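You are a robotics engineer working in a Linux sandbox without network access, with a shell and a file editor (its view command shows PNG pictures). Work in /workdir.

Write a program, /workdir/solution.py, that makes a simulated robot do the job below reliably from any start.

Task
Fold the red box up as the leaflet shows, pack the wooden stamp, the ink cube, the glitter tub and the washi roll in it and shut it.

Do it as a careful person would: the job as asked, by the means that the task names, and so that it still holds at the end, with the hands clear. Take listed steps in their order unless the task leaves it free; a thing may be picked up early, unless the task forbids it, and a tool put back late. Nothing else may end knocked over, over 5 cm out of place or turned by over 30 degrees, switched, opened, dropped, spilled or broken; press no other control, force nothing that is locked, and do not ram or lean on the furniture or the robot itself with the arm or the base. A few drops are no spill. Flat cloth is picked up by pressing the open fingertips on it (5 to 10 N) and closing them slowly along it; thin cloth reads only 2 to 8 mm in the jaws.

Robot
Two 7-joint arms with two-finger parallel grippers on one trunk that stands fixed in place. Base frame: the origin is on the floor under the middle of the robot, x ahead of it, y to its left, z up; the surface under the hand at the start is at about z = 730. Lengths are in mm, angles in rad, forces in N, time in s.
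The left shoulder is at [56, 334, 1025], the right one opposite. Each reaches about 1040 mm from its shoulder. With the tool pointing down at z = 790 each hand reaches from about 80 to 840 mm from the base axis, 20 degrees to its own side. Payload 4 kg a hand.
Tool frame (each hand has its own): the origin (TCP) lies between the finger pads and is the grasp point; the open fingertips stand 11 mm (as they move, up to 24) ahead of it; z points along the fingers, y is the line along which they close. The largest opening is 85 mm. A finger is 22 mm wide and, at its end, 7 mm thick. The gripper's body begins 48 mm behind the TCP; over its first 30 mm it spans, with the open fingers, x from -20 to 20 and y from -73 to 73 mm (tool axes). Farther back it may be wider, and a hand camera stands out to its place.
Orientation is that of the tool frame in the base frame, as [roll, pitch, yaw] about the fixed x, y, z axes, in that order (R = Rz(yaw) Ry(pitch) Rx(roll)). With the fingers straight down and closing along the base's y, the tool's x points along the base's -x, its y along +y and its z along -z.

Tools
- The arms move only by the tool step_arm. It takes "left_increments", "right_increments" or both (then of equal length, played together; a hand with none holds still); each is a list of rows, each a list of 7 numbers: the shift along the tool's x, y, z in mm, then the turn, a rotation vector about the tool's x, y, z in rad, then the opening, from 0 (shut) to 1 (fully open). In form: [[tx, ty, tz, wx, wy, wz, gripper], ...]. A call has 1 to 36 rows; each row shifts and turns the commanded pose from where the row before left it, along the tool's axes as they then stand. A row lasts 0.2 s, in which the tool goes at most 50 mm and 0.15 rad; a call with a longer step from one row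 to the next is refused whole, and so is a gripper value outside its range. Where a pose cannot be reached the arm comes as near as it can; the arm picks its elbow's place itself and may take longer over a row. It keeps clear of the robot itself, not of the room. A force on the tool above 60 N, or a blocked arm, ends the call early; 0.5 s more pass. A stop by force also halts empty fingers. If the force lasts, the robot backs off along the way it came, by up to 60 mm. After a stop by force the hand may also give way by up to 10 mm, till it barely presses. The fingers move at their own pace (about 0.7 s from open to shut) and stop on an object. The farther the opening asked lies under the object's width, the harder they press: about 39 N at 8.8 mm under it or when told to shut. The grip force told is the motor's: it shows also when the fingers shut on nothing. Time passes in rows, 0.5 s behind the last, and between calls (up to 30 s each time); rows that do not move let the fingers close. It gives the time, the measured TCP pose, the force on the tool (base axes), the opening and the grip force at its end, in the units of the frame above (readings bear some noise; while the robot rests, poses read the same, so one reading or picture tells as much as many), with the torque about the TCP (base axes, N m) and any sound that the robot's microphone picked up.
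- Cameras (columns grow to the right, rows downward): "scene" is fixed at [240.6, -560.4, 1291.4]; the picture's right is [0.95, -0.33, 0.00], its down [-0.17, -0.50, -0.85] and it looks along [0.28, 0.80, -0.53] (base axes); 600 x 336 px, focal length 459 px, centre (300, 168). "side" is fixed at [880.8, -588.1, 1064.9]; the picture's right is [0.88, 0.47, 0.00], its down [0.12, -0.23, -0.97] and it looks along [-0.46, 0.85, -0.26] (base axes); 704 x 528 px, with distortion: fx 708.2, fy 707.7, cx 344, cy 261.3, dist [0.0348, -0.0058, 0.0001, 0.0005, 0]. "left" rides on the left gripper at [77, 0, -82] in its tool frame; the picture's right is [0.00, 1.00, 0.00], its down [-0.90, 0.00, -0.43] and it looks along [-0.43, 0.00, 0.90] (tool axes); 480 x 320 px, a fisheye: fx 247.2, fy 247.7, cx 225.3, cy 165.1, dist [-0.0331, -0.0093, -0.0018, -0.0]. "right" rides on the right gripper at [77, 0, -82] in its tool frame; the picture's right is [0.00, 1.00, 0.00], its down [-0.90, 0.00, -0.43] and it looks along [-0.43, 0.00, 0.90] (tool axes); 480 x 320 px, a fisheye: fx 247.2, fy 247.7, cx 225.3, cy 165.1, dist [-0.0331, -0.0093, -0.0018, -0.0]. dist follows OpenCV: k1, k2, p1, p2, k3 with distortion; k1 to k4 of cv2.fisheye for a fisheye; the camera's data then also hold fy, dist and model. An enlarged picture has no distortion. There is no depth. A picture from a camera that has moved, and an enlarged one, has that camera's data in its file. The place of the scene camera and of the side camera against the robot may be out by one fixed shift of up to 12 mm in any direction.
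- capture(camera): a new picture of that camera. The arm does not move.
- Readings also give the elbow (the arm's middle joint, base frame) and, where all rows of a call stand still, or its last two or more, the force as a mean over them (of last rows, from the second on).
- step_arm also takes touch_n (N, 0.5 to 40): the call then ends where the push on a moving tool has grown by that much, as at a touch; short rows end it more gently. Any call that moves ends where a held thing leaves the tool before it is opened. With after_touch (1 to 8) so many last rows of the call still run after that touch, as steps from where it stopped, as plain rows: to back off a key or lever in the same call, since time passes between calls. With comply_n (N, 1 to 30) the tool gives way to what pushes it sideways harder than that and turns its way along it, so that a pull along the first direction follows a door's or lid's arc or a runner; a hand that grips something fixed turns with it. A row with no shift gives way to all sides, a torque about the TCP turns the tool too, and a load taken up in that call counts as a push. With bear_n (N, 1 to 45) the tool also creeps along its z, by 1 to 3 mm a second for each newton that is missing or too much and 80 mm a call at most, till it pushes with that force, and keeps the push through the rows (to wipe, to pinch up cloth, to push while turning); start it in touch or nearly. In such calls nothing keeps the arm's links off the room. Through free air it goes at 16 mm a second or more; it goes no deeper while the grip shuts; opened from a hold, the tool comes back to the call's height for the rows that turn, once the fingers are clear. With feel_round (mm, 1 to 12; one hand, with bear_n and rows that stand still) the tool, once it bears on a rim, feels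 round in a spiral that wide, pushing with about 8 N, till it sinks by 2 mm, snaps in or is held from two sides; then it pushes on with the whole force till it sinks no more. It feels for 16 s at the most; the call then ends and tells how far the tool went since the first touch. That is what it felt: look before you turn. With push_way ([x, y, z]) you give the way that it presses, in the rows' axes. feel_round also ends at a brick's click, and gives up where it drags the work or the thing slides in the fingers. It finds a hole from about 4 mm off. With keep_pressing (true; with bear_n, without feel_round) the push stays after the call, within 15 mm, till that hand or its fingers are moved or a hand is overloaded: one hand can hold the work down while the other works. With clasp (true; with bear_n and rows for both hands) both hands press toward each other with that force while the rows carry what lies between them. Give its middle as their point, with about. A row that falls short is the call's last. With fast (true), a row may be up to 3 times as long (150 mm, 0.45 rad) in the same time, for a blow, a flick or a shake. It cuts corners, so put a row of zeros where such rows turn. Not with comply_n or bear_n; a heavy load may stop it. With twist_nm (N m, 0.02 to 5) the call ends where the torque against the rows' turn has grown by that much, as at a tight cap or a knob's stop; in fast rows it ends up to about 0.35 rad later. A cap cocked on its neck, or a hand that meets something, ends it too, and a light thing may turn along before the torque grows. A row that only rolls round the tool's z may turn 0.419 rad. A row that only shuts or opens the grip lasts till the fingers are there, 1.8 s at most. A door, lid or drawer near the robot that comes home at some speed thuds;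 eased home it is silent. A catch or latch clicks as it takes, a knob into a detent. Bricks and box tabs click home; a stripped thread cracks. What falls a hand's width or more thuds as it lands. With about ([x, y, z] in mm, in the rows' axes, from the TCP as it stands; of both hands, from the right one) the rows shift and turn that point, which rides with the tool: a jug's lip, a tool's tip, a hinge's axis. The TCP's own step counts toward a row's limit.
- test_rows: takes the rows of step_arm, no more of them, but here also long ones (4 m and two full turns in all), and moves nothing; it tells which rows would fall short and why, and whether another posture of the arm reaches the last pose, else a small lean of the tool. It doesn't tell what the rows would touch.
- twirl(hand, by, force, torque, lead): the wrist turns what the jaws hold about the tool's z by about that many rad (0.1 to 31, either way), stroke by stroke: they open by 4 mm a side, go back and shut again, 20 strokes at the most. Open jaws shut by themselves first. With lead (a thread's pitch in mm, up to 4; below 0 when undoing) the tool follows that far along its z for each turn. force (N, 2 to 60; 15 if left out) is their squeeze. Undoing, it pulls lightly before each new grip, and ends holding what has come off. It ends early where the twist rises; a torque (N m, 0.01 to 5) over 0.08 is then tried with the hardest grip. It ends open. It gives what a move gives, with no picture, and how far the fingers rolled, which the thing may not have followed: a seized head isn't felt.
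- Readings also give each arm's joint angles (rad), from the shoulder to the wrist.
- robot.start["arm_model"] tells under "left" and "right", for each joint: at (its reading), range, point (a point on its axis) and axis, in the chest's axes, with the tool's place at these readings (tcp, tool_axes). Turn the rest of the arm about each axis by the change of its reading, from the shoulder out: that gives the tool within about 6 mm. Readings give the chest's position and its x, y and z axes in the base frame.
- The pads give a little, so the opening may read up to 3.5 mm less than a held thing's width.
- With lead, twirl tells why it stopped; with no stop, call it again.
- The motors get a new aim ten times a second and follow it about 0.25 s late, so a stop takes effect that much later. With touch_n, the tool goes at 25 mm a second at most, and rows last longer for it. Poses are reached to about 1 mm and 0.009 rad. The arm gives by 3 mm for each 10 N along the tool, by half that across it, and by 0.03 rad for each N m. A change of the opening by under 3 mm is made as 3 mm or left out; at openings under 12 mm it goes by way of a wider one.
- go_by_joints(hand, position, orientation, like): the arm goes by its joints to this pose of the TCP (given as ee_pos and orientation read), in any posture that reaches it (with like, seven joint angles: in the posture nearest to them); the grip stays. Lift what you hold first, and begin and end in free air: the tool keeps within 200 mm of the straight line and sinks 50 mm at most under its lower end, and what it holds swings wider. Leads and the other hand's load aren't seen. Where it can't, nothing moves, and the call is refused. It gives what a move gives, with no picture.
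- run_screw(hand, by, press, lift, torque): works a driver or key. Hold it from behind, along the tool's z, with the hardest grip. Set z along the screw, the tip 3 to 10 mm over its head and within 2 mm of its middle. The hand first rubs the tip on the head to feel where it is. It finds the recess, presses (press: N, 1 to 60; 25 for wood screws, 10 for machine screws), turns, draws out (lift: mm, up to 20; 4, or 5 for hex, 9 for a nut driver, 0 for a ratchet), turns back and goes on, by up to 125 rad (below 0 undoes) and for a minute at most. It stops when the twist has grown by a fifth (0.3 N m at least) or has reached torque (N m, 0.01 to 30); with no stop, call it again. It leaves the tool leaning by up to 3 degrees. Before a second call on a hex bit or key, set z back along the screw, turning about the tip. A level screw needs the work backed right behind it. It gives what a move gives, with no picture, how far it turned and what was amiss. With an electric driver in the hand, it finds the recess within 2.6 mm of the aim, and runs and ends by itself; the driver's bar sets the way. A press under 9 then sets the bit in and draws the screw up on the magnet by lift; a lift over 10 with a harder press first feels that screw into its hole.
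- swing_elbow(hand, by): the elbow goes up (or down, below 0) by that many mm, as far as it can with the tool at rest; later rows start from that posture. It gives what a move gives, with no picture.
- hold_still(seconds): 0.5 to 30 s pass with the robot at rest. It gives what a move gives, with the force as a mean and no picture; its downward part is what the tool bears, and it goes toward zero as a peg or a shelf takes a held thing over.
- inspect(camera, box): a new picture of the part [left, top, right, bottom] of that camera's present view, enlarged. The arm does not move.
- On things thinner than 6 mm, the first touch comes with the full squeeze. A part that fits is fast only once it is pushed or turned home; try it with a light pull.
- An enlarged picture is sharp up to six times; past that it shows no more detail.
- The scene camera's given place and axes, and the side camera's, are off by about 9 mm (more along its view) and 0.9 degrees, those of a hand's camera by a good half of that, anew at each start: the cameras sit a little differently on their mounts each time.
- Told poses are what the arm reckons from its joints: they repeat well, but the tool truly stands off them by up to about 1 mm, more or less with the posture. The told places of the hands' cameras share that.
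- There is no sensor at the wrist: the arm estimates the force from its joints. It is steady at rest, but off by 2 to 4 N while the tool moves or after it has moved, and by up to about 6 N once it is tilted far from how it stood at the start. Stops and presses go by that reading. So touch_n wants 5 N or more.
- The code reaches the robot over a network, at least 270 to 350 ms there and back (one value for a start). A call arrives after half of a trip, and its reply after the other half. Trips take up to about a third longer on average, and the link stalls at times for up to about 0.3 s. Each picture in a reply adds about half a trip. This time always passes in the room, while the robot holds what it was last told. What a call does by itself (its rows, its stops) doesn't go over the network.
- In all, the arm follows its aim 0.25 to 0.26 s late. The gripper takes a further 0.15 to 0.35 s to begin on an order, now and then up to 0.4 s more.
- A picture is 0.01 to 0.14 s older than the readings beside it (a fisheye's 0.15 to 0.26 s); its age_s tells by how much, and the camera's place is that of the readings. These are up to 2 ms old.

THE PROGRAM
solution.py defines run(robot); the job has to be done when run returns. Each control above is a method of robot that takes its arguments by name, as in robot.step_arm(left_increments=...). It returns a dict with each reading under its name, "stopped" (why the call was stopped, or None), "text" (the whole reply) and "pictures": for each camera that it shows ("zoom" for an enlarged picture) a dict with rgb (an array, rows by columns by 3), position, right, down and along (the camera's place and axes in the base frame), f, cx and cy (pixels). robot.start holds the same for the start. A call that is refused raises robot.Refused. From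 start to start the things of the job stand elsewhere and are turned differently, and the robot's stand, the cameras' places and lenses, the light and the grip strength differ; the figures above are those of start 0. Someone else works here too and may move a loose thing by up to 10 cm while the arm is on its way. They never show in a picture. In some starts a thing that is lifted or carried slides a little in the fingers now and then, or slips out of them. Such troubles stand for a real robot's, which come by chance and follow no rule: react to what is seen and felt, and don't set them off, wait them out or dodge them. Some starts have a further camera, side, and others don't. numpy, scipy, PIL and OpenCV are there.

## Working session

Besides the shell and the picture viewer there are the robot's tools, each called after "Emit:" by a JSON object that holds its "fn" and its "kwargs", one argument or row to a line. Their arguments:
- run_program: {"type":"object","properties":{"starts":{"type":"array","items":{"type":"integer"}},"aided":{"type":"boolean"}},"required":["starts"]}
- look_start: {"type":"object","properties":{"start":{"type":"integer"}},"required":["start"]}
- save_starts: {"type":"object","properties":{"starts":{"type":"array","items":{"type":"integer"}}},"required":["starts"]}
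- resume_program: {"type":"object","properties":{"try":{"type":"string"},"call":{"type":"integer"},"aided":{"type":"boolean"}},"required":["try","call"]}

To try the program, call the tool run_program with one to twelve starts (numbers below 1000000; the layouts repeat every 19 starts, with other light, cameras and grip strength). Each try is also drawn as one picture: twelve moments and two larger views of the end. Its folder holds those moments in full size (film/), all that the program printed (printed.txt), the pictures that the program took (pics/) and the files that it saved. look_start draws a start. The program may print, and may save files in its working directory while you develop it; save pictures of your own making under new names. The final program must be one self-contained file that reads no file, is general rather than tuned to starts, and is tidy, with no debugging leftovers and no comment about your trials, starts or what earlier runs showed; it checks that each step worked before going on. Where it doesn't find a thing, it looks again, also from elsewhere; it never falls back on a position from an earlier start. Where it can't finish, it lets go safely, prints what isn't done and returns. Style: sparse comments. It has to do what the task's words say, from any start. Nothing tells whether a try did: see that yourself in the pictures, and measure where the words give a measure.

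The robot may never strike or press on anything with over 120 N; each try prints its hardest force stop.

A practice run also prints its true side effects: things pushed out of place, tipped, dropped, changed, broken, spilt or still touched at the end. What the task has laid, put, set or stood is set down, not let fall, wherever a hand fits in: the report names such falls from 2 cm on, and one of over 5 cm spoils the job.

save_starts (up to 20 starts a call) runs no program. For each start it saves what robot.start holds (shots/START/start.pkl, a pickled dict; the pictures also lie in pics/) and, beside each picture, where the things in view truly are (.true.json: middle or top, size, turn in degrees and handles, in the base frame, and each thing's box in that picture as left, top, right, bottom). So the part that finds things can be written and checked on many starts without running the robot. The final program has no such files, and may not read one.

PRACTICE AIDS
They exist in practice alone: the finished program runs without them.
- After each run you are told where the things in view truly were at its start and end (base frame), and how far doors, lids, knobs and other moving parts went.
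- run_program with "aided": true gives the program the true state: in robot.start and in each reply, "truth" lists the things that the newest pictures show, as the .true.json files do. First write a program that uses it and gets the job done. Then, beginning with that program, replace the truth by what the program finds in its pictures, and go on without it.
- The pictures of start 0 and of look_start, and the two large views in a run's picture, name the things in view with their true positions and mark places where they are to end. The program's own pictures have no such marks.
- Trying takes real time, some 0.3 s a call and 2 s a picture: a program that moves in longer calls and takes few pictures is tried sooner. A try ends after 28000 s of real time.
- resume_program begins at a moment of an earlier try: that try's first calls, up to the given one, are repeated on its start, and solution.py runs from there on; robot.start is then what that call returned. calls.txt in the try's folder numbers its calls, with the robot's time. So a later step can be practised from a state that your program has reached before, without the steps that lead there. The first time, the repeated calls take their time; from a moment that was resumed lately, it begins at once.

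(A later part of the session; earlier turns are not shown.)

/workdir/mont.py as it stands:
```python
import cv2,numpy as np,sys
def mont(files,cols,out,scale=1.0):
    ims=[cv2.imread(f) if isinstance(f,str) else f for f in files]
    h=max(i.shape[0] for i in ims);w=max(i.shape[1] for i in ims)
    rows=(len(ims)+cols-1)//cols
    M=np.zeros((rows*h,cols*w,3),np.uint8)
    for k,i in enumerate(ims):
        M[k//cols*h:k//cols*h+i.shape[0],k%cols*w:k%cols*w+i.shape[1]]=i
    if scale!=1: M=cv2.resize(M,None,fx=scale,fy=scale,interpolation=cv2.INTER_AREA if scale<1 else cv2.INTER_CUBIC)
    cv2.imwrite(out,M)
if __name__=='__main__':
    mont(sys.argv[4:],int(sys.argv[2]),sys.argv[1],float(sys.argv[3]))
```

View /workdir/v/b.png

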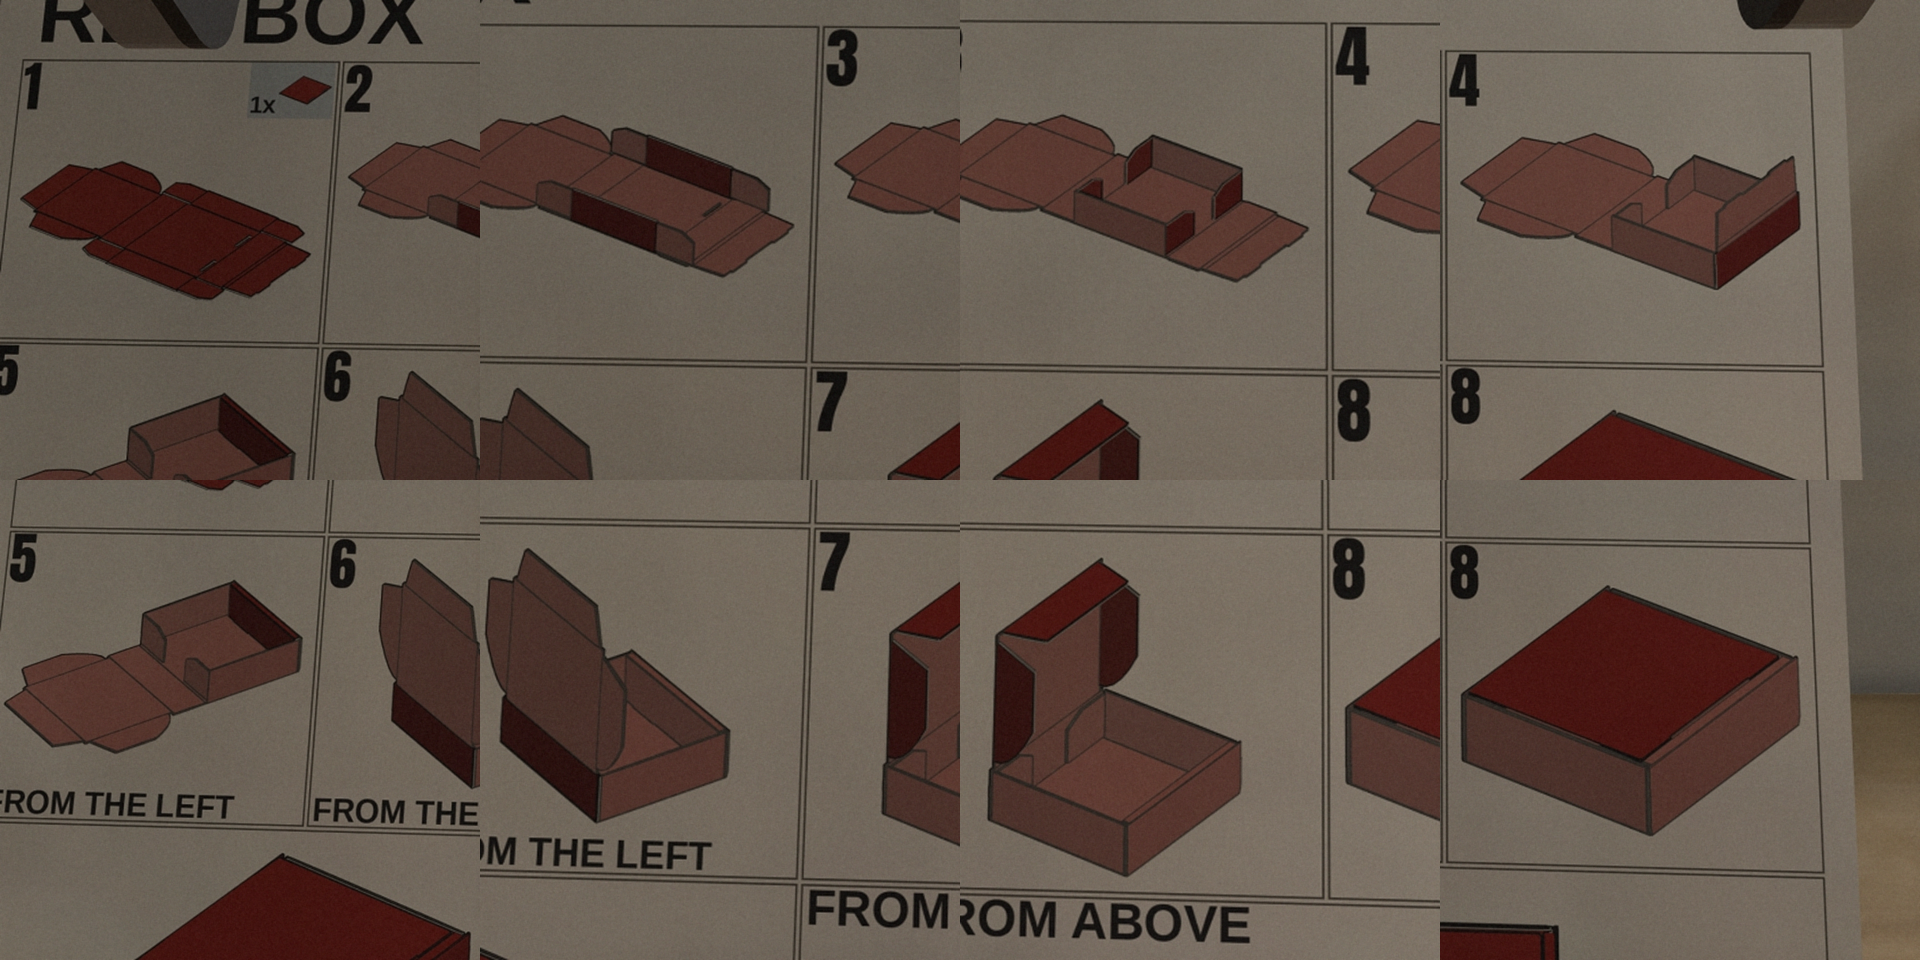

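Emit:
{"fn": "run_program", "kwargs": {
  "starts": [0]
}}

```text
start 0: the program ran to its end; ended at 24 s after 23 calls; force stops 0; side effects: none; picture: runs/004_start0/film.png
truly, at the start (base frame, mm): red box middle [486.0, 173.0, 731.0], turned 177.0 degrees; wooden stamp middle [658.0, -48.0, 740.0], turned -124.0 degrees; red box inside top [486.0, 171.0, 733.0], turned 177.0 degrees; ink cube middle [593.0, -132.0, 739.0], turned -83.0 degrees; glitter tub middle [643.0, 343.0, 741.0], turned -142.0 degrees; washi roll middle [588.0, 46.0, 743.0], turned -158.0 degrees; red box lid flap middle [473.0, -99.0, 731.0], turned to 0.0 degrees (shut 90.0, open 0.0); red box inner wall middle [493.0, 323.0, 731.0], turned to -0.0 degrees (shut 90.0, open 0.0); red box lid middle [477.0, -13.0, 731.0], turned to 0.0 degrees (shut 90.0, open 0.0); red box wall top middle [492.0, 296.0, 731.0], turned to -0.0 degrees (shut 90.0, open 0.0); red box right lid wing middle [382.0, -12.0, 731.0], turned to 0.0 degrees (shut 90.0, open 0.0); red box front wall middle [491.0, 268.0, 731.0], turned to -0.0 degrees (shut 90.0, open 0.0); red box left lid wing middle [572.0, -21.0, 731.0], turned to -0.0 degrees (shut 90.0, open 0.0); red box left front ear middle [596.0, 265.0, 731.0], turned to -0.0 degrees (shut 90.0, open 0.0); red box right front ear middle [385.0, 275.0, 731.0], turned to -0.0 degrees (shut 90.0, open 0.0); red box back wall middle [482.0, 77.0, 731.0], turned to -0.0 degrees (shut 90.0, open 0.0)
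truly, at the end (base frame, mm): red box middle [486.0, 173.0, 731.0], turned 177.0 degrees; wooden stamp middle [658.0, -48.0, 740.0], turned -124.0 degrees; red box inside top [486.0, 171.0, 733.0], turned 177.0 degrees; ink cube middle [593.0, -132.0, 739.0], turned -83.0 degrees; glitter tub middle [643.0, 343.0, 741.0], turned -142.0 degrees; washi roll middle [588.0, 46.0, 743.0], turned -158.0 degrees; red box lid middle [477.0, -13.0, 731.0], turned to 0.0 degrees (shut 90.0, open 0.0); red box left lid wing middle [572.0, -21.0, 731.0], turned to -0.0 degrees (shut 90.0, open 0.0); red box lid flap middle [473.0, -99.0, 731.0], turned to 0.0 degrees (shut 90.0, open 0.0); red box back wall middle [482.0, 77.0, 731.0], turned to -0.0 degrees (shut 90.0, open 0.0); red box left back ear middle [587.0, 73.0, 731.0], turned to -0.0 degrees (shut 90.0, open 0.0); red box right lid wing middle [382.0, -12.0, 731.0], turned to 0.0 degrees (shut 90.0, open 0.0); red box right back ear middle [376.0, 83.0, 731.0], turned to 0.0 degrees (shut 90.0, open 0.0); red box left side middle [592.0, 168.0, 731.0], turned to -0.0 degrees (shut 90.0, open 0.0); red box right side middle [381.0, 178.0, 731.0], turned to -0.0 degrees (shut 90.0, open 0.0); red box front wall middle [491.0, 268.0, 731.0], turned to -0.0 degrees (shut 90.0, open 0.0)
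truly, parts that move: red box lid flap turns from 90 (shut) to 0 (open) degrees: 0 at the start, 0 to 0 on the way, 0 at the end; red box inner wall turns from 90 (shut) to 0 (open) degrees: -0 at the start, -0 to -0 on the way, -0 at the end; red box lid turns from 90 (shut) to 0 (open) degrees: 0 at the start, 0 to 0 on the way, 0 at the end; red box wall top turns from 90 (shut) to 0 (open) degrees: -0 at the start, -0 to -0 on the way, -0 at the end; red box right lid wing turns from 90 (shut) to 0 (open) degrees: 0 at the start, 0 to 0 on the way, 0 at the end; red box front wall turns from 90 (shut) to 0 (open) degrees: -0 at the start, -0 to -0 on the way, -0 at the end; red box left lid wing turns from 90 (shut) to 0 (open) degrees: -0 at the start, -0 to -0 on the way, -0 at the end; red box left front ear turns from 90 (shut) to 0 (open) degrees: -0 at the start, -0 to -0 on the way, -0 at the end
```

```bash
cd /workdir; ls runs/004_start0/pics | grep png; cat > cam.py <<'E'
import json,cv2,numpy as np
def load(f):
    p=json.load(open(f[:-4]+'.json'))
    for k in ('position','right','down','along'): p[k]=np.array(p[k])
    p['rgb']=cv2.imread(f)[:,:,::-1].copy()
    return p
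def project(p,X):
    d=np.asarray(X,float)-p['position']
    x,y,z=d@p['right'],d@p['down'],d@p['along']
    m=p.get('model');k=p.get('dist')
    if m=='fisheye':
        r=np.hypot(x,y)+1e-9;th=np.arctan2(r,z);t=th*(1+k[0]*th**2+k[1]*th**4+k[2]*th**6+k[3]*th**8)
        u,v=t*x/r,t*y/r
    else:
        u,v=x/z,y/z
        if k is not None:
            r2=u*u+v*v;s=1+k[0]*r2+k[1]*r2**2+k[4]*r2**3
            u,v=u*s+2*k[2]*u*v+k[3]*(r2+2*u*u),v*s+k[2]*(r2+2*v*v)+2*k[3]*u*v
    return np.stack([p['cx']+p['f']*u,p['cy']+p.get('fy',p['f'])*v],-1)
def ortho(p,c,yaw,xr,yr,z,s=3):
    xs=np.arange(xr[0],xr[1],1/s);ys=np.arange(yr[1],yr[0],-1/s)
    X,Y=np.meshgrid(xs,ys);a=np.radians(yaw)
    W=np.stack([c[0]+X*np.cos(a)-Y*np.sin(a),c[1]+X*np.sin(a)+Y*np.cos(a),0*X+z],-1)
    uv=project(p,W).astype(np.float32)-0.5
    return cv2.remap(p['rgb'],uv[...,0],uv[...,1],cv2.INTER_CUBIC)
E
python3 - <<'E'
from cam import *
from mont import mont
import glob
fs=sorted(glob.glob('runs/004_start0/pics/*zoom.png'))[-3:]
ims=[]
for f in fs:
    o=ortho(load(f),[486,173],177,(-150,150),(-200,310),733,2)[:,:,::-1].copy()
    o=np.clip(o*1.4,0,255).astype(np.uint8)
    ims.append(o)
mont(ims,3,'v/a.png')
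E
```

```text
000_left.png
000_right.png
000_scene.png
000_side.png
004_left.png
005_zoom.png
006_zoom.png
007_zoom.png
008_zoom.png
009_zoom.png
010_zoom.png
011_zoom.png
012_zoom.png
015_left.png
016_zoom.png
019_left.png
020_zoom.png
024_left.png
025_zoom.png
```

View /workdir/v/a.png

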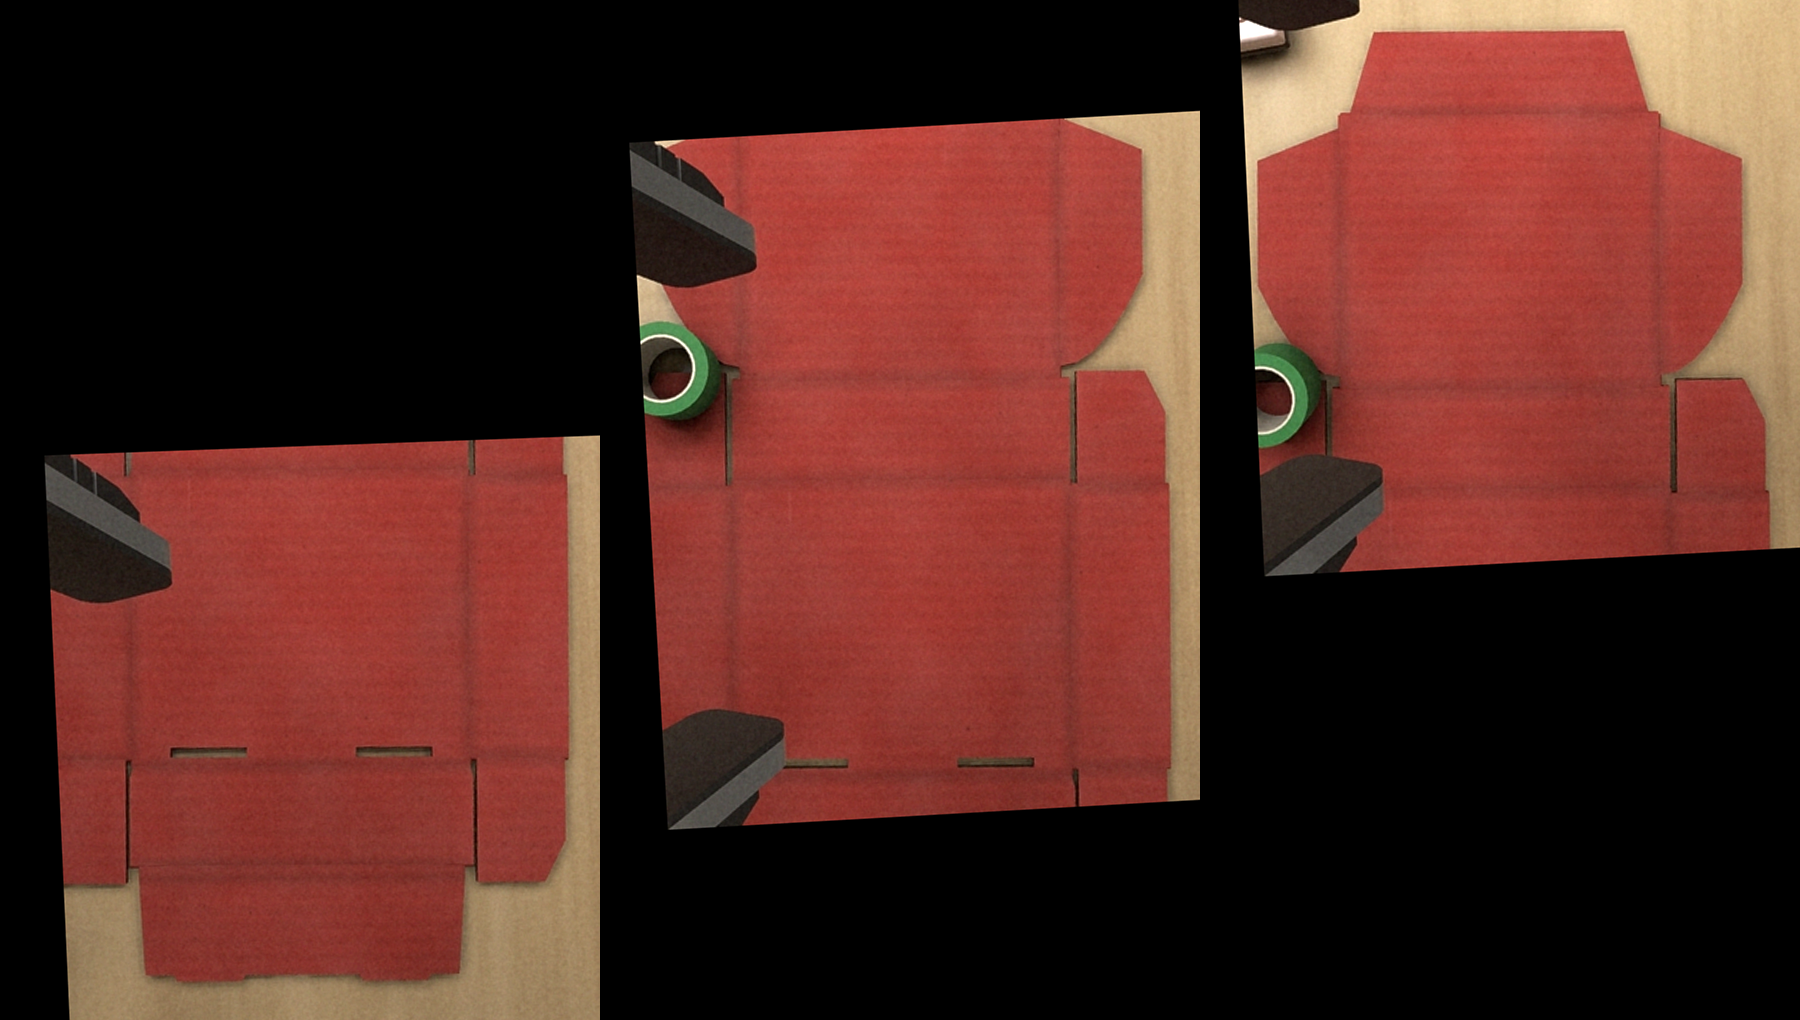

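```bash
cd /workdir; cat > lib.py <<'E'
import numpy as np, json, cv2
from scipy.spatial.transform import Rotation as Rot
np.set_printoptions(precision=1,suppress=True,linewidth=200)
A=np.array
def unit(v):
    v=A(v,float);return v/np.linalg.norm(v)
def frame(z,y):
    z=unit(z);y=A(y,float);y=unit(y-z*(y@z));return Rot.from_matrix(np.c_[np.cross(y,z),y,z])
DOWN=frame([0,0,-1],[0,1,0])
class Rig:
    def __init__(s,robot):
        s.robot=robot;s.r=robot.start;s.cmd={}
        for h in ('left','right'):
            s.cmd[h]=(*s.pose(h),min(1,s.r[h+'_grip_width']/85))
        s.truth={}
    def pose(s,h): return A(s.r[h+'_ee_pos']),Rot.from_euler('xyz',s.r[h+'_orientation'])
    def force(s,h): return A(s.r[h+'_contact_force'])
    def play(s,paths,**kw):
        n=max(len(v) for v in paths.values())
        paths={h:v+[v[-1]]*(n-len(v)) for h,v in paths.items()}
        for i in range(0,n,36):
            args={}
            for h,v in paths.items():
                p,R,_=s.cmd[h];rows=[]
                for q,Q,g in v[i:i+36]:
                    rows.append([float(x) for x in [*R.inv().apply(q-p),*(R.inv()*Q).as_rotvec(),g]]);p,R=q,Q
                args[h+'_increments']=rows;s.cmd[h]=(p,R,g)
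            s.r=s.robot.step_arm(**args,**kw)
            t=s.r['text'].split('clock:')[0].strip()
            if t or s.r['stopped']: print('  !',s.r['stopped'],t)
            if s.r['stopped']:
                for h in paths: s.cmd[h]=(*s.pose(h),s.cmd[h][2])
                return s.r['stopped']
    def line(s,a,b,step=40,turn=.13):
        (p,R,g),(q,Q,k)=a,b;rv=(R.inv()*Q).as_rotvec()
        n=int(max(np.linalg.norm(q-p)/step,np.linalg.norm(rv)/turn))+1
        return [(p+(q-p)*i/n,R*Rot.from_rotvec(rv*i/n),k) for i in range(1,n+1)]
    def path(s,h,pts,step=40):
        out=[];a=s.cmd[h]
        for b in pts:
            b=(A(b[0],float),b[1],b[2]);out+=s.line(a,b,step);a=b
        return out
    def go(s,h,p,R=None,g=None,step=40,**kw):
        c=s.cmd[h]
        return s.play({h:s.path(h,[(p,c[1] if R is None else R,c[2] if g is None else g)],step)},**kw)
    def by(s,h,d,**kw): return s.go(h,s.cmd[h][0]+A(d,float),**kw)
    def say(s,tag=''):
        print(tag,'t=%.1f'%s.r['clock'],*[f"{h[0]}: p={s.pose(h)[0]} e={s.pose(h)[0]-s.cmd[h][0]} F={s.force(h)} w={s.r[h+'_grip_width']}" for h in s.cmd])
    def look(s,cam,box=None):
        r=s.robot.inspect(camera=cam,box=box) if box else s.robot.capture(camera=cam)
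        s.truth.update({t['name']:t for t in r.get('truth',[])})
        s.last={t['name']:t for t in r.get('truth',[])}
        return r['pictures']['zoom' if box else cam]
    def angles(s,cam='scene'):
        s.look(cam);b=s.last.get('red box',{})
        print('   box',b.get('centre'),b.get('yaw'),b.get('tilt'),{n[8:]:t['now'] for n,t in s.last.items() if 'now' in t})
E
cat > e.py <<'E'
def run(robot):
    g=Rig(robot)
    # right hand seen from the left hand's camera
    g.go('right',[450,-120,950],DOWN,0)
    g.go('left',[450,130,960],frame([0,-np.cos(.44),np.sin(.44)*-1],[1,0,0])*Rot.from_euler('y',0.0),1)
    print(g.r['text'])
    g.look('left');g.look('left',[105,20,345,300])
    g.go('right',[450,-120,950],Rot.from_euler('z',np.pi/2)*DOWN,0)
    g.look('left');g.look('left',[105,20,345,300]);g.look('left',[185,110,265,190])
    g.go('right',[450,-120,950],g=1);g.by('right',[0,0,0]);g.by('right',[0,0,0])
    g.look('left');g.look('left',[105,20,345,300])
    g.go('right',[450,-120,950],DOWN,0)
    g.go('right',[450,-300,800],DOWN,0)
    g.go('right',[450,-300,765],DOWN,0);g.say()
    g.by('right',[0,0,-25],step=2,touch_n=5);g.say('touch');print(g.r['text'])
    for i in range(3):
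        g.by('right',[0,0,0]);g.say('zero')
    for i in range(4):
        g.by('right',[0,0,-1]);g.say('down')
    for i in range(3):
        g.by('right',[0,0,0]);g.say('zero')
    g.by('left',[0,0,10]);g.say('other')
    g.by('left',[0,0,10]);g.say('other')
    for i in range(8):
        g.by('right',[0,0,1]);g.say('up')
    g.by('right',[0,0,10],g=1);g.by('right',[0,0,0]);g.by('right',[0,0,0])
    g.by('right',[0,0,-40],step=2,touch_n=5);g.say('touch open')
    g.by('right',[0,0,30]);g.say()
E
cat > mk.sh <<'E'
cat lib.py $@ > solution.py
E
sh mk.sh e.py
```

```text
(no output)
```

Emit:
{"fn": "run_program", "kwargs": {
  "starts": [2],
  "aided": true
}}

```text
start 2: the program ran to its end; ended at 55 s after 42 calls; force stops 0; side effects: none; picture: runs/005_start2/film.png
truly, at the start (base frame, mm): red box middle [473.0, 32.0, 732.0], turned 177.0 degrees; wooden stamp middle [677.0, -115.0, 740.0], turned 57.0 degrees; red box inside top [473.0, 30.0, 733.0], turned 177.0 degrees; ink cube middle [658.0, 8.0, 739.0], turned -166.0 degrees; glitter tub middle [653.0, 254.0, 741.0], turned 74.0 degrees; washi roll middle [725.0, 47.0, 740.0], turned 58.0 degrees; red box left lid wing middle [558.0, -162.0, 731.0], turned to 0.0 degrees (shut 90.0, open 0.0); red box lid middle [463.0, -154.0, 731.0], turned to 0.1 degrees (shut 90.0, open 0.0); red box lid flap middle [459.0, -240.0, 731.0], turned to -0.0 degrees (shut 90.0, open 0.0); red box back wall middle [468.0, -64.0, 732.0], turned to -0.1 degrees (shut 90.0, open 0.0); red box left back ear middle [573.0, -69.0, 732.0], turned to -0.0 degrees (shut 90.0, open 0.0); red box right lid wing middle [368.0, -153.0, 731.0], turned to 0.0 degrees (shut 90.0, open 0.0); red box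 inner wall middle [480.0, 182.0, 732.0], turned to 0.0 degrees (shut 90.0, open 0.0); red box wall top middle [479.0, 155.0, 732.0], turned to 0.0 degrees (shut 90.0, open 0.0); red box front wall middle [477.0, 127.0, 732.0], turned to -0.0 degrees (shut 90.0, open 0.0); red box right back ear middle [363.0, -58.0, 732.0], turned to -0.0 degrees (shut 90.0, open 0.0)
truly, at the end (base frame, mm): red box middle [473.0, 32.0, 732.0], turned 177.0 degrees; wooden stamp middle [677.0, -115.0, 740.0], turned 57.0 degrees; red box inside top [473.0, 30.0, 733.0], turned 177.0 degrees; ink cube middle [658.0, 8.0, 739.0], turned -166.0 degrees; glitter tub middle [653.0, 254.0, 741.0], turned 74.0 degrees; washi roll middle [725.0, 47.0, 740.0], turned 58.0 degrees; red box lid flap middle [459.0, -240.0, 732.0], turned to -0.0 degrees (shut 90.0, open 0.0); red box lid middle [463.0, -154.0, 732.0], turned to 0.1 degrees (shut 90.0, open 0.0); red box right lid wing middle [368.0, -152.0, 732.0], turned to 0.0 degrees (shut 90.0, open 0.0); red box left lid wing middle [558.0, -162.0, 732.0], turned to 0.0 degrees (shut 90.0, open 0.0); red box back wall middle [468.0, -64.0, 732.0], turned to -0.1 degrees (shut 90.0, open 0.0); red box right back ear middle [363.0, -58.0, 732.0], turned to -0.0 degrees (shut 90.0, open 0.0); red box left back ear middle [573.0, -68.0, 732.0], turned to -0.0 degrees (shut 90.0, open 0.0); red box inner wall middle [480.0, 182.0, 732.0], turned to 0.0 degrees (shut 90.0, open 0.0); red box wall top middle [479.0, 155.0, 732.0], turned to 0.0 degrees (shut 90.0, open 0.0); red box right side middle [367.0, 37.0, 732.0], turned to -0.0 degrees (shut 90.0, open 0.0)
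truly, parts that move: red box left lid wing turns from 90 (shut) to 0 (open) degrees: 0 at the start, 0 to 0 on the way, 0 at the end; red box lid turns from 90 (shut) to 0 (open) degrees: 0.1 at the start, 0.1 to 0.1 on the way, 0.1 at the end; red box lid flap turns from 90 (shut) to 0 (open) degrees: -0 at the start, -0 to -0 on the way, -0 at the end; red box back wall turns from 90 (shut) to 0 (open) degrees: -0.1 at the start, -0.1 to -0.1 on the way, -0.1 at the end; red box left back ear turns from 90 (shut) to 0 (open) degrees: -0 at the start, -0 to -0 on the way, -0 at the end; red box right lid wing turns from 90 (shut) to 0 (open) degrees: 0 at the start, 0 to 0 on the way, 0 at the end; red box inner wall turns from 90 (shut) to 0 (open) degrees: 0 at the start, 0 to 0 on the way, 0 at the end; red box wall top turns from 90 (shut) to 0 (open) degrees: 0 at the start, 0 to 0 on the way, 0 at the end
-299.   753.6] e=[0.2 0.1 4. ] F=[ 0.   0.8 10. ] w=0.0
zero t=33.2 l: p=[ 465.2  228.1 1042.1] e=[-0.2  0.2  0.2] F=[ 1.  -0.1 -0.2] w=85.1 r: p=[ 445.1 -299.   753.6] e=[0.2 0.1 4. ] F=[0.  1.  9.8] w=0.0
zero t=34.2 l: p=[ 465.2  228.1 1042.1] e=[-0.2  0.2  0.2] F=[ 0.8 -0.1 -0.3] w=85.1 r: p=[ 445.1 -299.   753.6] e=[0.2 0.1 4. ] F=[0.2 0.9 9.8] w=0.0
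zero t=35.3 l: p=[ 465.2  228.1 1042.1] e=[-0.2  0.2  0.2] F=[ 1.  -0.2 -0.3] w=85.1 r: p=[ 445.1 -299.   753.6] e=[0.2 0.1 4. ] F=[0.1 0.9 9.9] w=0.0
other t=36.3 l: p=[ 464.6  228.6 1052.3] e=[-0.8  0.7  0.4] F=[ 0.7 -0.5 -1.3] w=85.1 r: p=[ 445.1 -299.   753.6] e=[0.2 0.1 4. ] F=[0.  0.8 9.8] w=0.0
other t=37.3 l: p=[ 464.   224.6 1064.4] e=[-1.4 -3.3  2.5] F=[ 1.2  0.3 -1.6] w=85.1 r: p=[ 445.1 -299.1  753.6] e=[0.2 0.  4. ] F=[-0.3  2.3 10.8] w=0.0
up t=38.4 l: p=[ 464.1  224.8 1064.3] e=[-1.3 -3.1  2.4] F=[ 1.3  0.3 -1.6] w=85.1 r: p=[ 445.1 -299.1  753.6] e=[0.2 0.  3. ] F=[0.4 2.4 8.4] w=0.0
up t=39.4 l: p=[ 464.1  224.8 1064.3] e=[-1.3 -3.1  2.4] F=[ 1.3  0.2 -1.5] w=85.1 r: p=[ 445.1 -299.1  753.6] e=[0.2 0.  2. ] F=[0.8 2.7 6.1] w=0.0
up t=40.4 l: p=[ 464.1  224.9 1064.3] e=[-1.3 -3.   2.4] F=[ 1.3  0.3 -1.5] w=85.1 r: p=[ 445.1 -299.1  753.6] e=[0.2 0.  1. ] F=[1.5 2.8 3.7] w=0.0
up t=41.4 l: p=[ 464.2  224.9 1064.3] e=[-1.2 -3.   2.4] F=[ 1.4  0.3 -1.6] w=85.1 r: p=[ 445.2 -299.6  753.9] e=[ 0.3 -0.5  0.3] F=[1.6 2.6 1.6] w=0.0
up t=43.2 l: p=[ 464.2  225.  1064.3] e=[-1.2 -2.9  2.4] F=[ 1.2  0.3 -1.6] w=85.1 r: p=[ 444.7 -299.1  755. ] e=[-0.2  0.   0.4] F=[1.5 2.1 0.1] w=0.0
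up t=44.2 l: p=[ 464.2  225.  1064.3] e=[-1.2 -2.9  2.4] F=[ 1.2  0.2 -1.5] w=85.1 r: p=[ 445.2 -299.   755.7] e=[0.3 0.1 0.1] F=[1.7 1.2 0.6] w=0.0
up t=45.2 l: p=[ 464.2  225.  1064.3] e=[-1.2 -2.9  2.4] F=[ 1.2  0.1 -1.6] w=85.1 r: p=[ 445.3 -298.6  756.4] e=[ 0.4  0.5 -0.2] F=[ 2.4  2.  -0.3] w=0.0
up t=46.2 l: p=[ 464.2  225.  1064.3] e=[-1.2 -2.9  2.4] F=[ 1.2  0.2 -1.6] w=85.1 r: p=[ 444.3 -299.1  757.7] e=[-0.6  0.   0.1] F=[0.4 1.  0.1] w=0.0
  ! stopped in row 15 (right hand): the force on the tool changed by as much as was asked; the commanded pose now lies on the row's line, as far along as the tool got 
touch open t=53.7 l: p=[ 464.3  224.7 1065.6] e=[-1.1 -3.2  3.7] F=[-0.2  0.9 -1.8] w=85.1 r: p=[ 445.6 -298.2  743.5] e=[0. 0. 0.] F=[2.1 1.7 1.2] w=85.1
 t=54.9 l: p=[ 464.3  224.7 1065.6] e=[-1.1 -3.2  3.7] F=[-0.3  0.8 -1.5] w=85.1 r: p=[ 444.7 -298.2  773.8] e=[-0.9  0.   0.3] F=[ 1.8  0.7 -1.1] w=85.1
```

```bash
cd /workdir; cut -c1-330 runs/005_start2/printed.txt | head -60; ls runs/005_start2/pics/*.png; python3 mont.py v/a.png 4 1 $(ls runs/005_start2/pics/*.png | grep -v 000_)
```

```text
  ! stopped in row 5 (left hand): the arm was blocked (upper arm on something outside); the commanded pose is now the measured one 
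clock: 4.4
left_ee_pos: [465.4, 227.9, 1041.9]
left_orientation: [-2.993, 0.213, 2.856]
left_contact_force: [0.6, 0.1, -0.2]
left_ft_torque: [-0.15, -0.1, -0.24]
left_grip_width: 85.1
left_grip_force: 0.1
left_joint angles: [-0.792, 0.339, -1.189, 1.726, 0.202, 1.066, 3.025]
left_elbow: [148.2, 431.8, 1423.9]
right_ee_pos: [450.0, -119.6, 951.2]
right_orientation: [-3.14, -0.002, 3.14]
right_contact_force: [1.0, 1.5, -0.7]
right_ft_torque: [-0.31, 0.0, -0.01]
right_grip_width: 0.0
right_grip_force: 15.3
right_joint angles: [-0.044, 0.546, -0.826, 1.639, 0.431, 1.152, 2.25]
right_elbow: [273.9, -347.0, 1387.1]
left joints allow a turn about the tool's z of: [1.047, -6.283]
the left upper arm leant on something, up to 33 N
chest position: [-0.0, -0.1, 1024.6]
chest axes: [[1.0, 0.0, 0.0], [0.0, 1.0, 0.0], [0.0, 0.0, 1.0]]
stops so far: 1
stopped in row 5 (left hand): the arm was blocked (upper arm on something outside); the commanded pose is now the measured one
 t=22.4 l: p=[ 465.3  228.  1042. ] e=[-0.1  0.1  0.1] F=[ 1.2 -0.1 -0.1] w=85.1 r: p=[ 445.  -298.7  765.3] e=[-5.   1.3  0.3] F=[1.1 2.7 0.2] w=0.0
  ! stopped in row 8 (right hand): the force on the tool changed by as much as was asked; the commanded pose now lies on the row's line, as far along as the tool got 
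touch t=25.0 l: p=[ 465.3  228.  1042. ] e=[-0.1  0.1  0.1] F=[ 0.8  0.1 -0.1] w=85.1 r: p=[ 444.9 -299.1  753.6] e=[0. 0. 0.] F=[1.7 1.4 0.9] w=0.0
clock: 25.0
left_ee_pos: [465.3, 228.0, 1042.0]
left_orientation: [-2.993, 0.213, 2.855]
left_contact_force: [0.8, 0.1, -0.1]
left_ft_torque: [0.07, -0.02, -0.14]
left_grip_width: 85.1
left_grip_force: 0.0
left_joint angles: [-0.792, 0.339, -1.189, 1.726, 0.202, 1.066, 3.025]
left_elbow: [148.2, 431.9, 1423.8]
right_ee_pos: [444.9, -299.1, 753.6]
right_orientation: [-3.14, -0.002, 3.124]
right_contact_force: [1.7, 1.4, 0.9]
right_ft_torque: [-0.26, 0.26, 0.07]
right_grip_width: 0.0
right_grip_force: 15.8
right_joint angles: [-0.686, 1.335, -1.426, 2.035, 1.419, 1.34, 1.81]
right_elbow: [369.0, -596.2, 1129.0]
right joints allow a turn about the tool's z of: [6.283, -1.222]
chest position: [-0.0, -0.1, 1024.6]
chest axes: [[1.0, 0.0, 0.0], [0.0, 1.0, 0.0], [0.0, 0.0, 1.0]]
stops so far: 1
stopped in row 8 (right hand): the force on the tool changed by as much as was asked; the commanded pose now lies on the row's line, as far along as the tool got
zero t=26.0 l: p=[ 465.3  228.  1042. ] e=[-0.1  0.1  0.1] F=[ 0.9 -0.1 -0.1] w=85.1 r: p=[ 445.1 -299.1  753.6] e=[0.2 0.  0. ] F=[1.9 1.5 0.4] w=0.0
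zero t=27.1 l: p=[ 465.3  228.  1042. ] e=[-0.1  0.1  0.1] F=[ 1.  -0.1 -0.2] w=85.1 r: p=[ 445.1 -299.1  753.6] e=[0.2 0.  0. ] F=[2.  1.5 0.5] w=0.0
zero t=28.1 l: p=[ 465.3  228.  1042. ] e=[-0.1  0.1  0.1] F=[ 0.9  0.  -0.1] w=85.1 r: p=[ 445.1 -299.1  753.6] e=[0.2 0.  0. ] F=[2.  1.5 0.5] w=0.0
down t=29.1 l: p=[ 465.3  228.  1042. ] e=[-0.1  0.1  0.1] F=[ 0.9 -0.2 -0.2] w=85.1 r: p=[ 445.1 -299.1  753.6] e=[0.2 0.  1. ] F=[1.6 1.4 3. ] w=0.0
down t=30.1 l: p=[ 465.2  228.  1042.1] e=[-0.2  0.1  0.2] F=[ 1.  -0.1 -0.3] w=85.1 r: p=[ 445.1 -299.1  753.6] e=[0.2 0.  2. ] F=[1.  1.2 5.2] w=0.0
down t=31.2 l: p=[ 465.2  228.  1042.1] e=[-0.2  0.1  0.2] F=[ 0.8 -0.2 -0.3] w=85.1 r: p=[ 445.1 -299.1  753.6] e=[0.2 0.  3. ] F=[0.4 1.  7.7] w=0.0
down t=32.2 l: p=[ 465.2  228.1 1042.1] e=[-0.2  0.2  0.2] F=[ 0.9 -0.1 -0.2] w=85.1 r: p=[ 445.1 -299.   753.6] e=[0.2 0.1 4. ] F=[ 0.   0.8 10. ] w=0.0
zero t=33.2 l: p=[ 465.2  228.1 1042.1] e=[-0.2  0.2  0.2] F=[ 1.  -0.1 -0.2] w=85.1 r: p=[ 445.1 -299.   753.6] e=[0.2 0.1 4. ] F=[0.  1.  9.8] w=0.0
zero t=34.2 l: p=[ 465.2  228.1 1042.1] e=[-0.2  0.2  0.2] F=[ 0.8 -0.1 -0.3] w=85.1 r: p=[ 445.1 -299.   753.6] e=[0.2 0.1 4. ] F=[0.2 0.9 9.8] w=0.0
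zero t=35.3 l: p=[ 465.2  228.1 1042.1] e=[-0.2  0.2  0.2] F=[ 1.  -0.2 -0.3] w=85.1 r: p=[ 445.1 -299.   753.6] e=[0.2 0.1 4. ] F=[0.1 0.9 9.9] w=0.0
other t=36.3 l: p=[ 464.6  228.6 1052.3] e=[-0.8  0.7  0.4] F=[ 0.7 -0.5 -1.3] w=85.1 r: p=[ 445.1 -299.   753.6] e=[0.2 0.1 4. ] F=[0.  0.8 9.8] w=0.0
runs/005_start2/pics/000_left.png
runs/005_start2/pics/000_right.png
runs/005_start2/pics/000_scene.png
runs/005_start2/pics/000_side.png
runs/005_start2/pics/003_left.png
runs/005_start2/pics/004_zoom.png
runs/005_start2/pics/007_left.png
runs/005_start2/pics/008_zoom.png
runs/005_start2/pics/009_zoom.png
runs/005_start2/pics/014_left.png
runs/005_start2/pics/015_zoom.png
```

View /workdir/v/a.png

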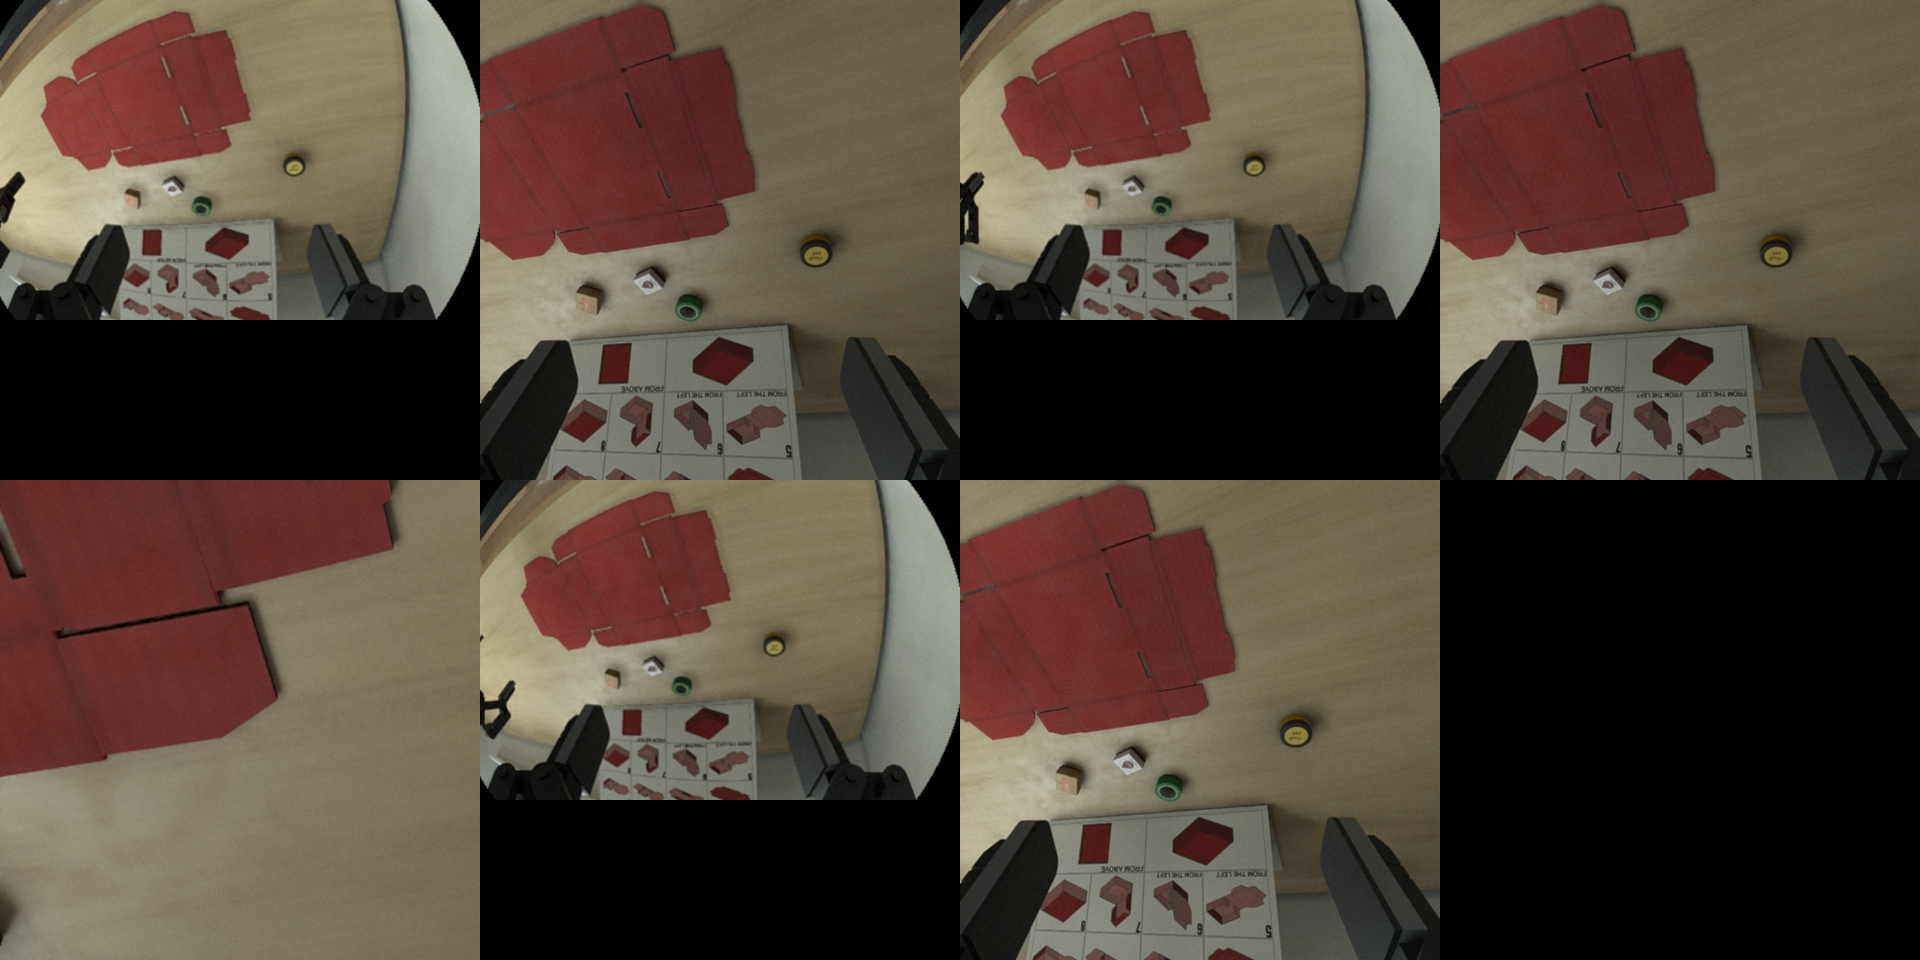

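```bash
cd /workdir; python3 - <<'E'
from cam import *
from mont import mont
import pickle
ims=[]
for s in range(19):
    d=pickle.load(open(f'shots/{s}/start.pkl','rb'))
    print(s,d['left_ee_pos'],d['right_ee_pos'],d['left_elbow'],d['right_elbow'],d['left_joint angles'],d['right_joint angles'],list(d['pictures']))
    sc=0.36
    o=ortho(d['pictures']['left'],[0,0],-90,(-750,450),(100,1000),730,sc)
    o2=ortho(d['pictures']['right'],[0,0],-90,(-750,450),(100,1000),730,sc)
    k=int((750-(d['left_ee_pos'][1]+d['right_ee_pos'][1])/2)*sc)
    o[:,k:]=o2[:,k:]
    o=np.clip(o[:,:,::-1]*1.3,0,255).astype(np.uint8).copy()
    for y in range(-400,701,100):
        cv2.line(o,(int((750-y)*sc),0),(int((750-y)*sc),1000),(255,255,0) if y%500==0 else (90,90,90),1)
    for x in range(200,1000,100):
        cv2.line(o,(0,int((1000-x)*sc)),(1000,int((1000-x)*sc)),(255,255,0) if x%500==0 else (90,90,90),1)
    cv2.putText(o,str(s),(5,25),0,0.9,(0,255,0),2)
    ims.append(o)
mont(ims,4,'v/a.png')
E
```

```text
0 [496.7, 382.2, 1056.4] [453.9, -73.5, 1057.9] [215.2, 522.8, 1364.8] [213.9, -272.1, 1411.9] [-0.852, 0.644, -1.346, 1.417, 0.625, 1.56, 2.697] [0.396, 0.405, -0.278, 1.325, 0.11, 1.426, 2.473] ['scene', 'right', 'left', 'side']
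1 [569.0, 370.7, 963.7] [532.0, -110.9, 993.8] [292.9, 250.9, 1366.0] [289.9, -299.1, 1376.1] [0.354, 0.614, 0.754, 1.414, -0.426, 1.279, -2.71] [0.161, 0.592, -0.485, 1.283, 0.271, 1.33, 2.503] ['scene', 'right', 'left', 'side']
2 [470.5, 270.8, 1065.8] [509.8, -188.6, 1042.2] [175.0, 367.1, 1428.2] [262.0, -378.0, 1391.1] [-0.262, 0.3, -0.55, 1.485, 0.159, 1.398, 2.847] [-0.199, 0.527, -0.85, 1.347, 0.391, 1.436, 2.508] ['scene', 'right', 'left', 'side']
3 [474.4, 409.9, 1035.4] [454.4, -70.3, 1064.5] [185.3, 319.0, 1426.9] [215.1, -270.1, 1412.0] [0.134, 0.295, 0.442, 1.564, -0.129, 1.311, -2.817] [0.401, 0.408, -0.281, 1.299, 0.11, 1.449, 2.468] ['scene', 'right', 'left', 'side']
4 [500.5, 322.0, 1007.4] [535.3, -93.9, 1005.4] [227.9, 462.9, 1386.9] [298.9, -294.0, 1370.2] [-0.632, 0.548, -1.04, 1.534, 0.48, 1.335, 2.681] [0.175, 0.618, -0.534, 1.211, 0.305, 1.389, 2.461] ['scene', 'right', 'left', 'side']
5 [495.2, 384.4, 981.8] [535.0, -95.5, 983.5] [241.0, 227.9, 1391.0] [307.0, -300.1, 1364.8] [0.555, 0.504, 1.04, 1.642, -0.454, 1.258, -2.567] [0.148, 0.639, -0.574, 1.264, 0.34, 1.333, 2.433] ['scene', 'right', 'left', 'side']
6 [433.8, 452.9, 1071.7] [492.4, -528.0, 989.1] [147.0, 335.0, 1436.3] [262.0, -336.0, 1393.9] [0.012, 0.202, 0.421, 1.56, -0.086, 1.395, -2.726] [0.005, 0.49, 0.686, 1.496, -0.319, 1.267, -2.421] ['scene', 'right', 'left', 'side']
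7 [485.1, 336.3, 1003.6] [529.0, -125.9, 994.5] [214.9, 195.1, 1391.9] [293.2, -321.0, 1375.0] [0.761, 0.497, 1.185, 1.642, -0.471, 1.326, -2.642] [0.066, 0.595, -0.606, 1.312, 0.333, 1.335, 2.475] ['scene', 'right', 'left', 'side']
8 [496.0, 383.5, 1028.5] [534.9, -95.3, 1007.5] [228.9, 228.1, 1396.0] [293.8, -290.0, 1371.9] [0.59, 0.475, 1.107, 1.541, -0.428, 1.391, -2.592] [0.195, 0.607, -0.489, 1.21, 0.276, 1.389, 2.482] ['scene', 'right', 'left', 'side']
9 [479.5, 256.0, 1048.6] [517.2, -167.0, 969.8] [218.1, 424.1, 1403.2] [288.2, -359.0, 1377.1] [-0.492, 0.466, -1.031, 1.484, 0.401, 1.419, 2.588] [-0.098, 0.588, -0.731, 1.461, 0.403, 1.246, 2.464] ['scene', 'right', 'left', 'side']
10 [399.7, 368.2, 1021.2] [457.7, -43.7, 1004.1] [177.9, 152.9, 1388.1] [231.0, -244.0, 1400.0] [-2.21, -0.515, -1.525, 1.796, -0.524, 1.396, -2.351] [0.497, 0.475, -0.197, 1.384, 0.094, 1.292, 2.442] ['scene', 'right', 'left', 'side']
11 [518.4, 353.2, 998.3] [530.3, -119.8, 971.1] [231.0, 271.0, 1404.9] [295.1, -308.1, 1373.1] [0.368, 0.433, 0.63, 1.532, -0.264, 1.262, -2.843] [0.12, 0.604, -0.52, 1.349, 0.3, 1.265, 2.487] ['scene', 'right', 'left', 'side']
12 [443.1, 314.6, 1058.5] [373.3, -47.7, 1040.4] [153.9, 199.8, 1413.9] [160.9, -267.1, 1428.0] [1.011, 0.374, 1.367, 1.642, -0.37, 1.429, -2.745] [0.6, 0.29, -0.178, 1.539, 0.056, 1.316, 2.358] ['scene', 'right', 'left', 'side']
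13 [469.9, 273.1, 1005.9] [515.5, -171.0, 1009.7] [188.0, 358.0, 1425.1] [272.0, -357.1, 1388.1] [-0.169, 0.321, -0.41, 1.635, 0.134, 1.211, 2.871] [-0.096, 0.541, -0.719, 1.386, 0.354, 1.346, 2.512] ['scene', 'right', 'left', 'side']
14 [473.8, 356.9, 1067.7] [453.5, -79.1, 1058.0] [182.1, 247.9, 1419.3] [218.0, -283.0, 1412.1] [0.653, 0.344, 1.021, 1.52, -0.295, 1.442, -2.761] [0.321, 0.408, -0.379, 1.335, 0.148, 1.424, 2.447] ['scene', 'right', 'left', 'side']
15 [425.8, 421.7, 1071.2] [375.9, 13.0, 987.0] [131.9, 325.9, 1439.2] [183.9, -210.0, 1408.1] [0.145, 0.166, 0.473, 1.609, -0.075, 1.386, -2.806] [0.799, 0.424, -0.035, 1.511, 0.016, 1.206, 2.306] ['scene', 'right', 'left', 'side']
16 [480.9, 253.6, 1007.3] [488.5, -239.7, 991.0] [210.2, 381.1, 1415.1] [240.9, -409.0, 1397.1] [-0.286, 0.396, -0.663, 1.583, 0.253, 1.25, 2.721] [-0.37, 0.499, -0.883, 1.581, 0.401, 1.251, 2.557] ['scene', 'right', 'left', 'side']
17 [568.8, 413.8, 979.2] [513.5, -177.3, 999.9] [324.1, 222.0, 1334.1] [279.3, -374.1, 1380.9] [0.421, 0.731, 1.127, 1.37, -0.654, 1.436, -2.457] [-0.168, 0.571, -0.827, 1.421, 0.422, 1.333, 2.463] ['scene', 'right', 'left', 'side']
18 [424.1, 177.0, 1060.8] [560.5, -260.5, 970.0] [167.0, 347.9, 1431.2] [308.0, -435.0, 1347.9] [-0.103, 0.271, -0.653, 1.555, 0.166, 1.372, 2.578] [-0.372, 0.707, -0.946, 1.379, 0.571, 1.34, 2.557] ['scene', 'right', 'left', 'side']
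```

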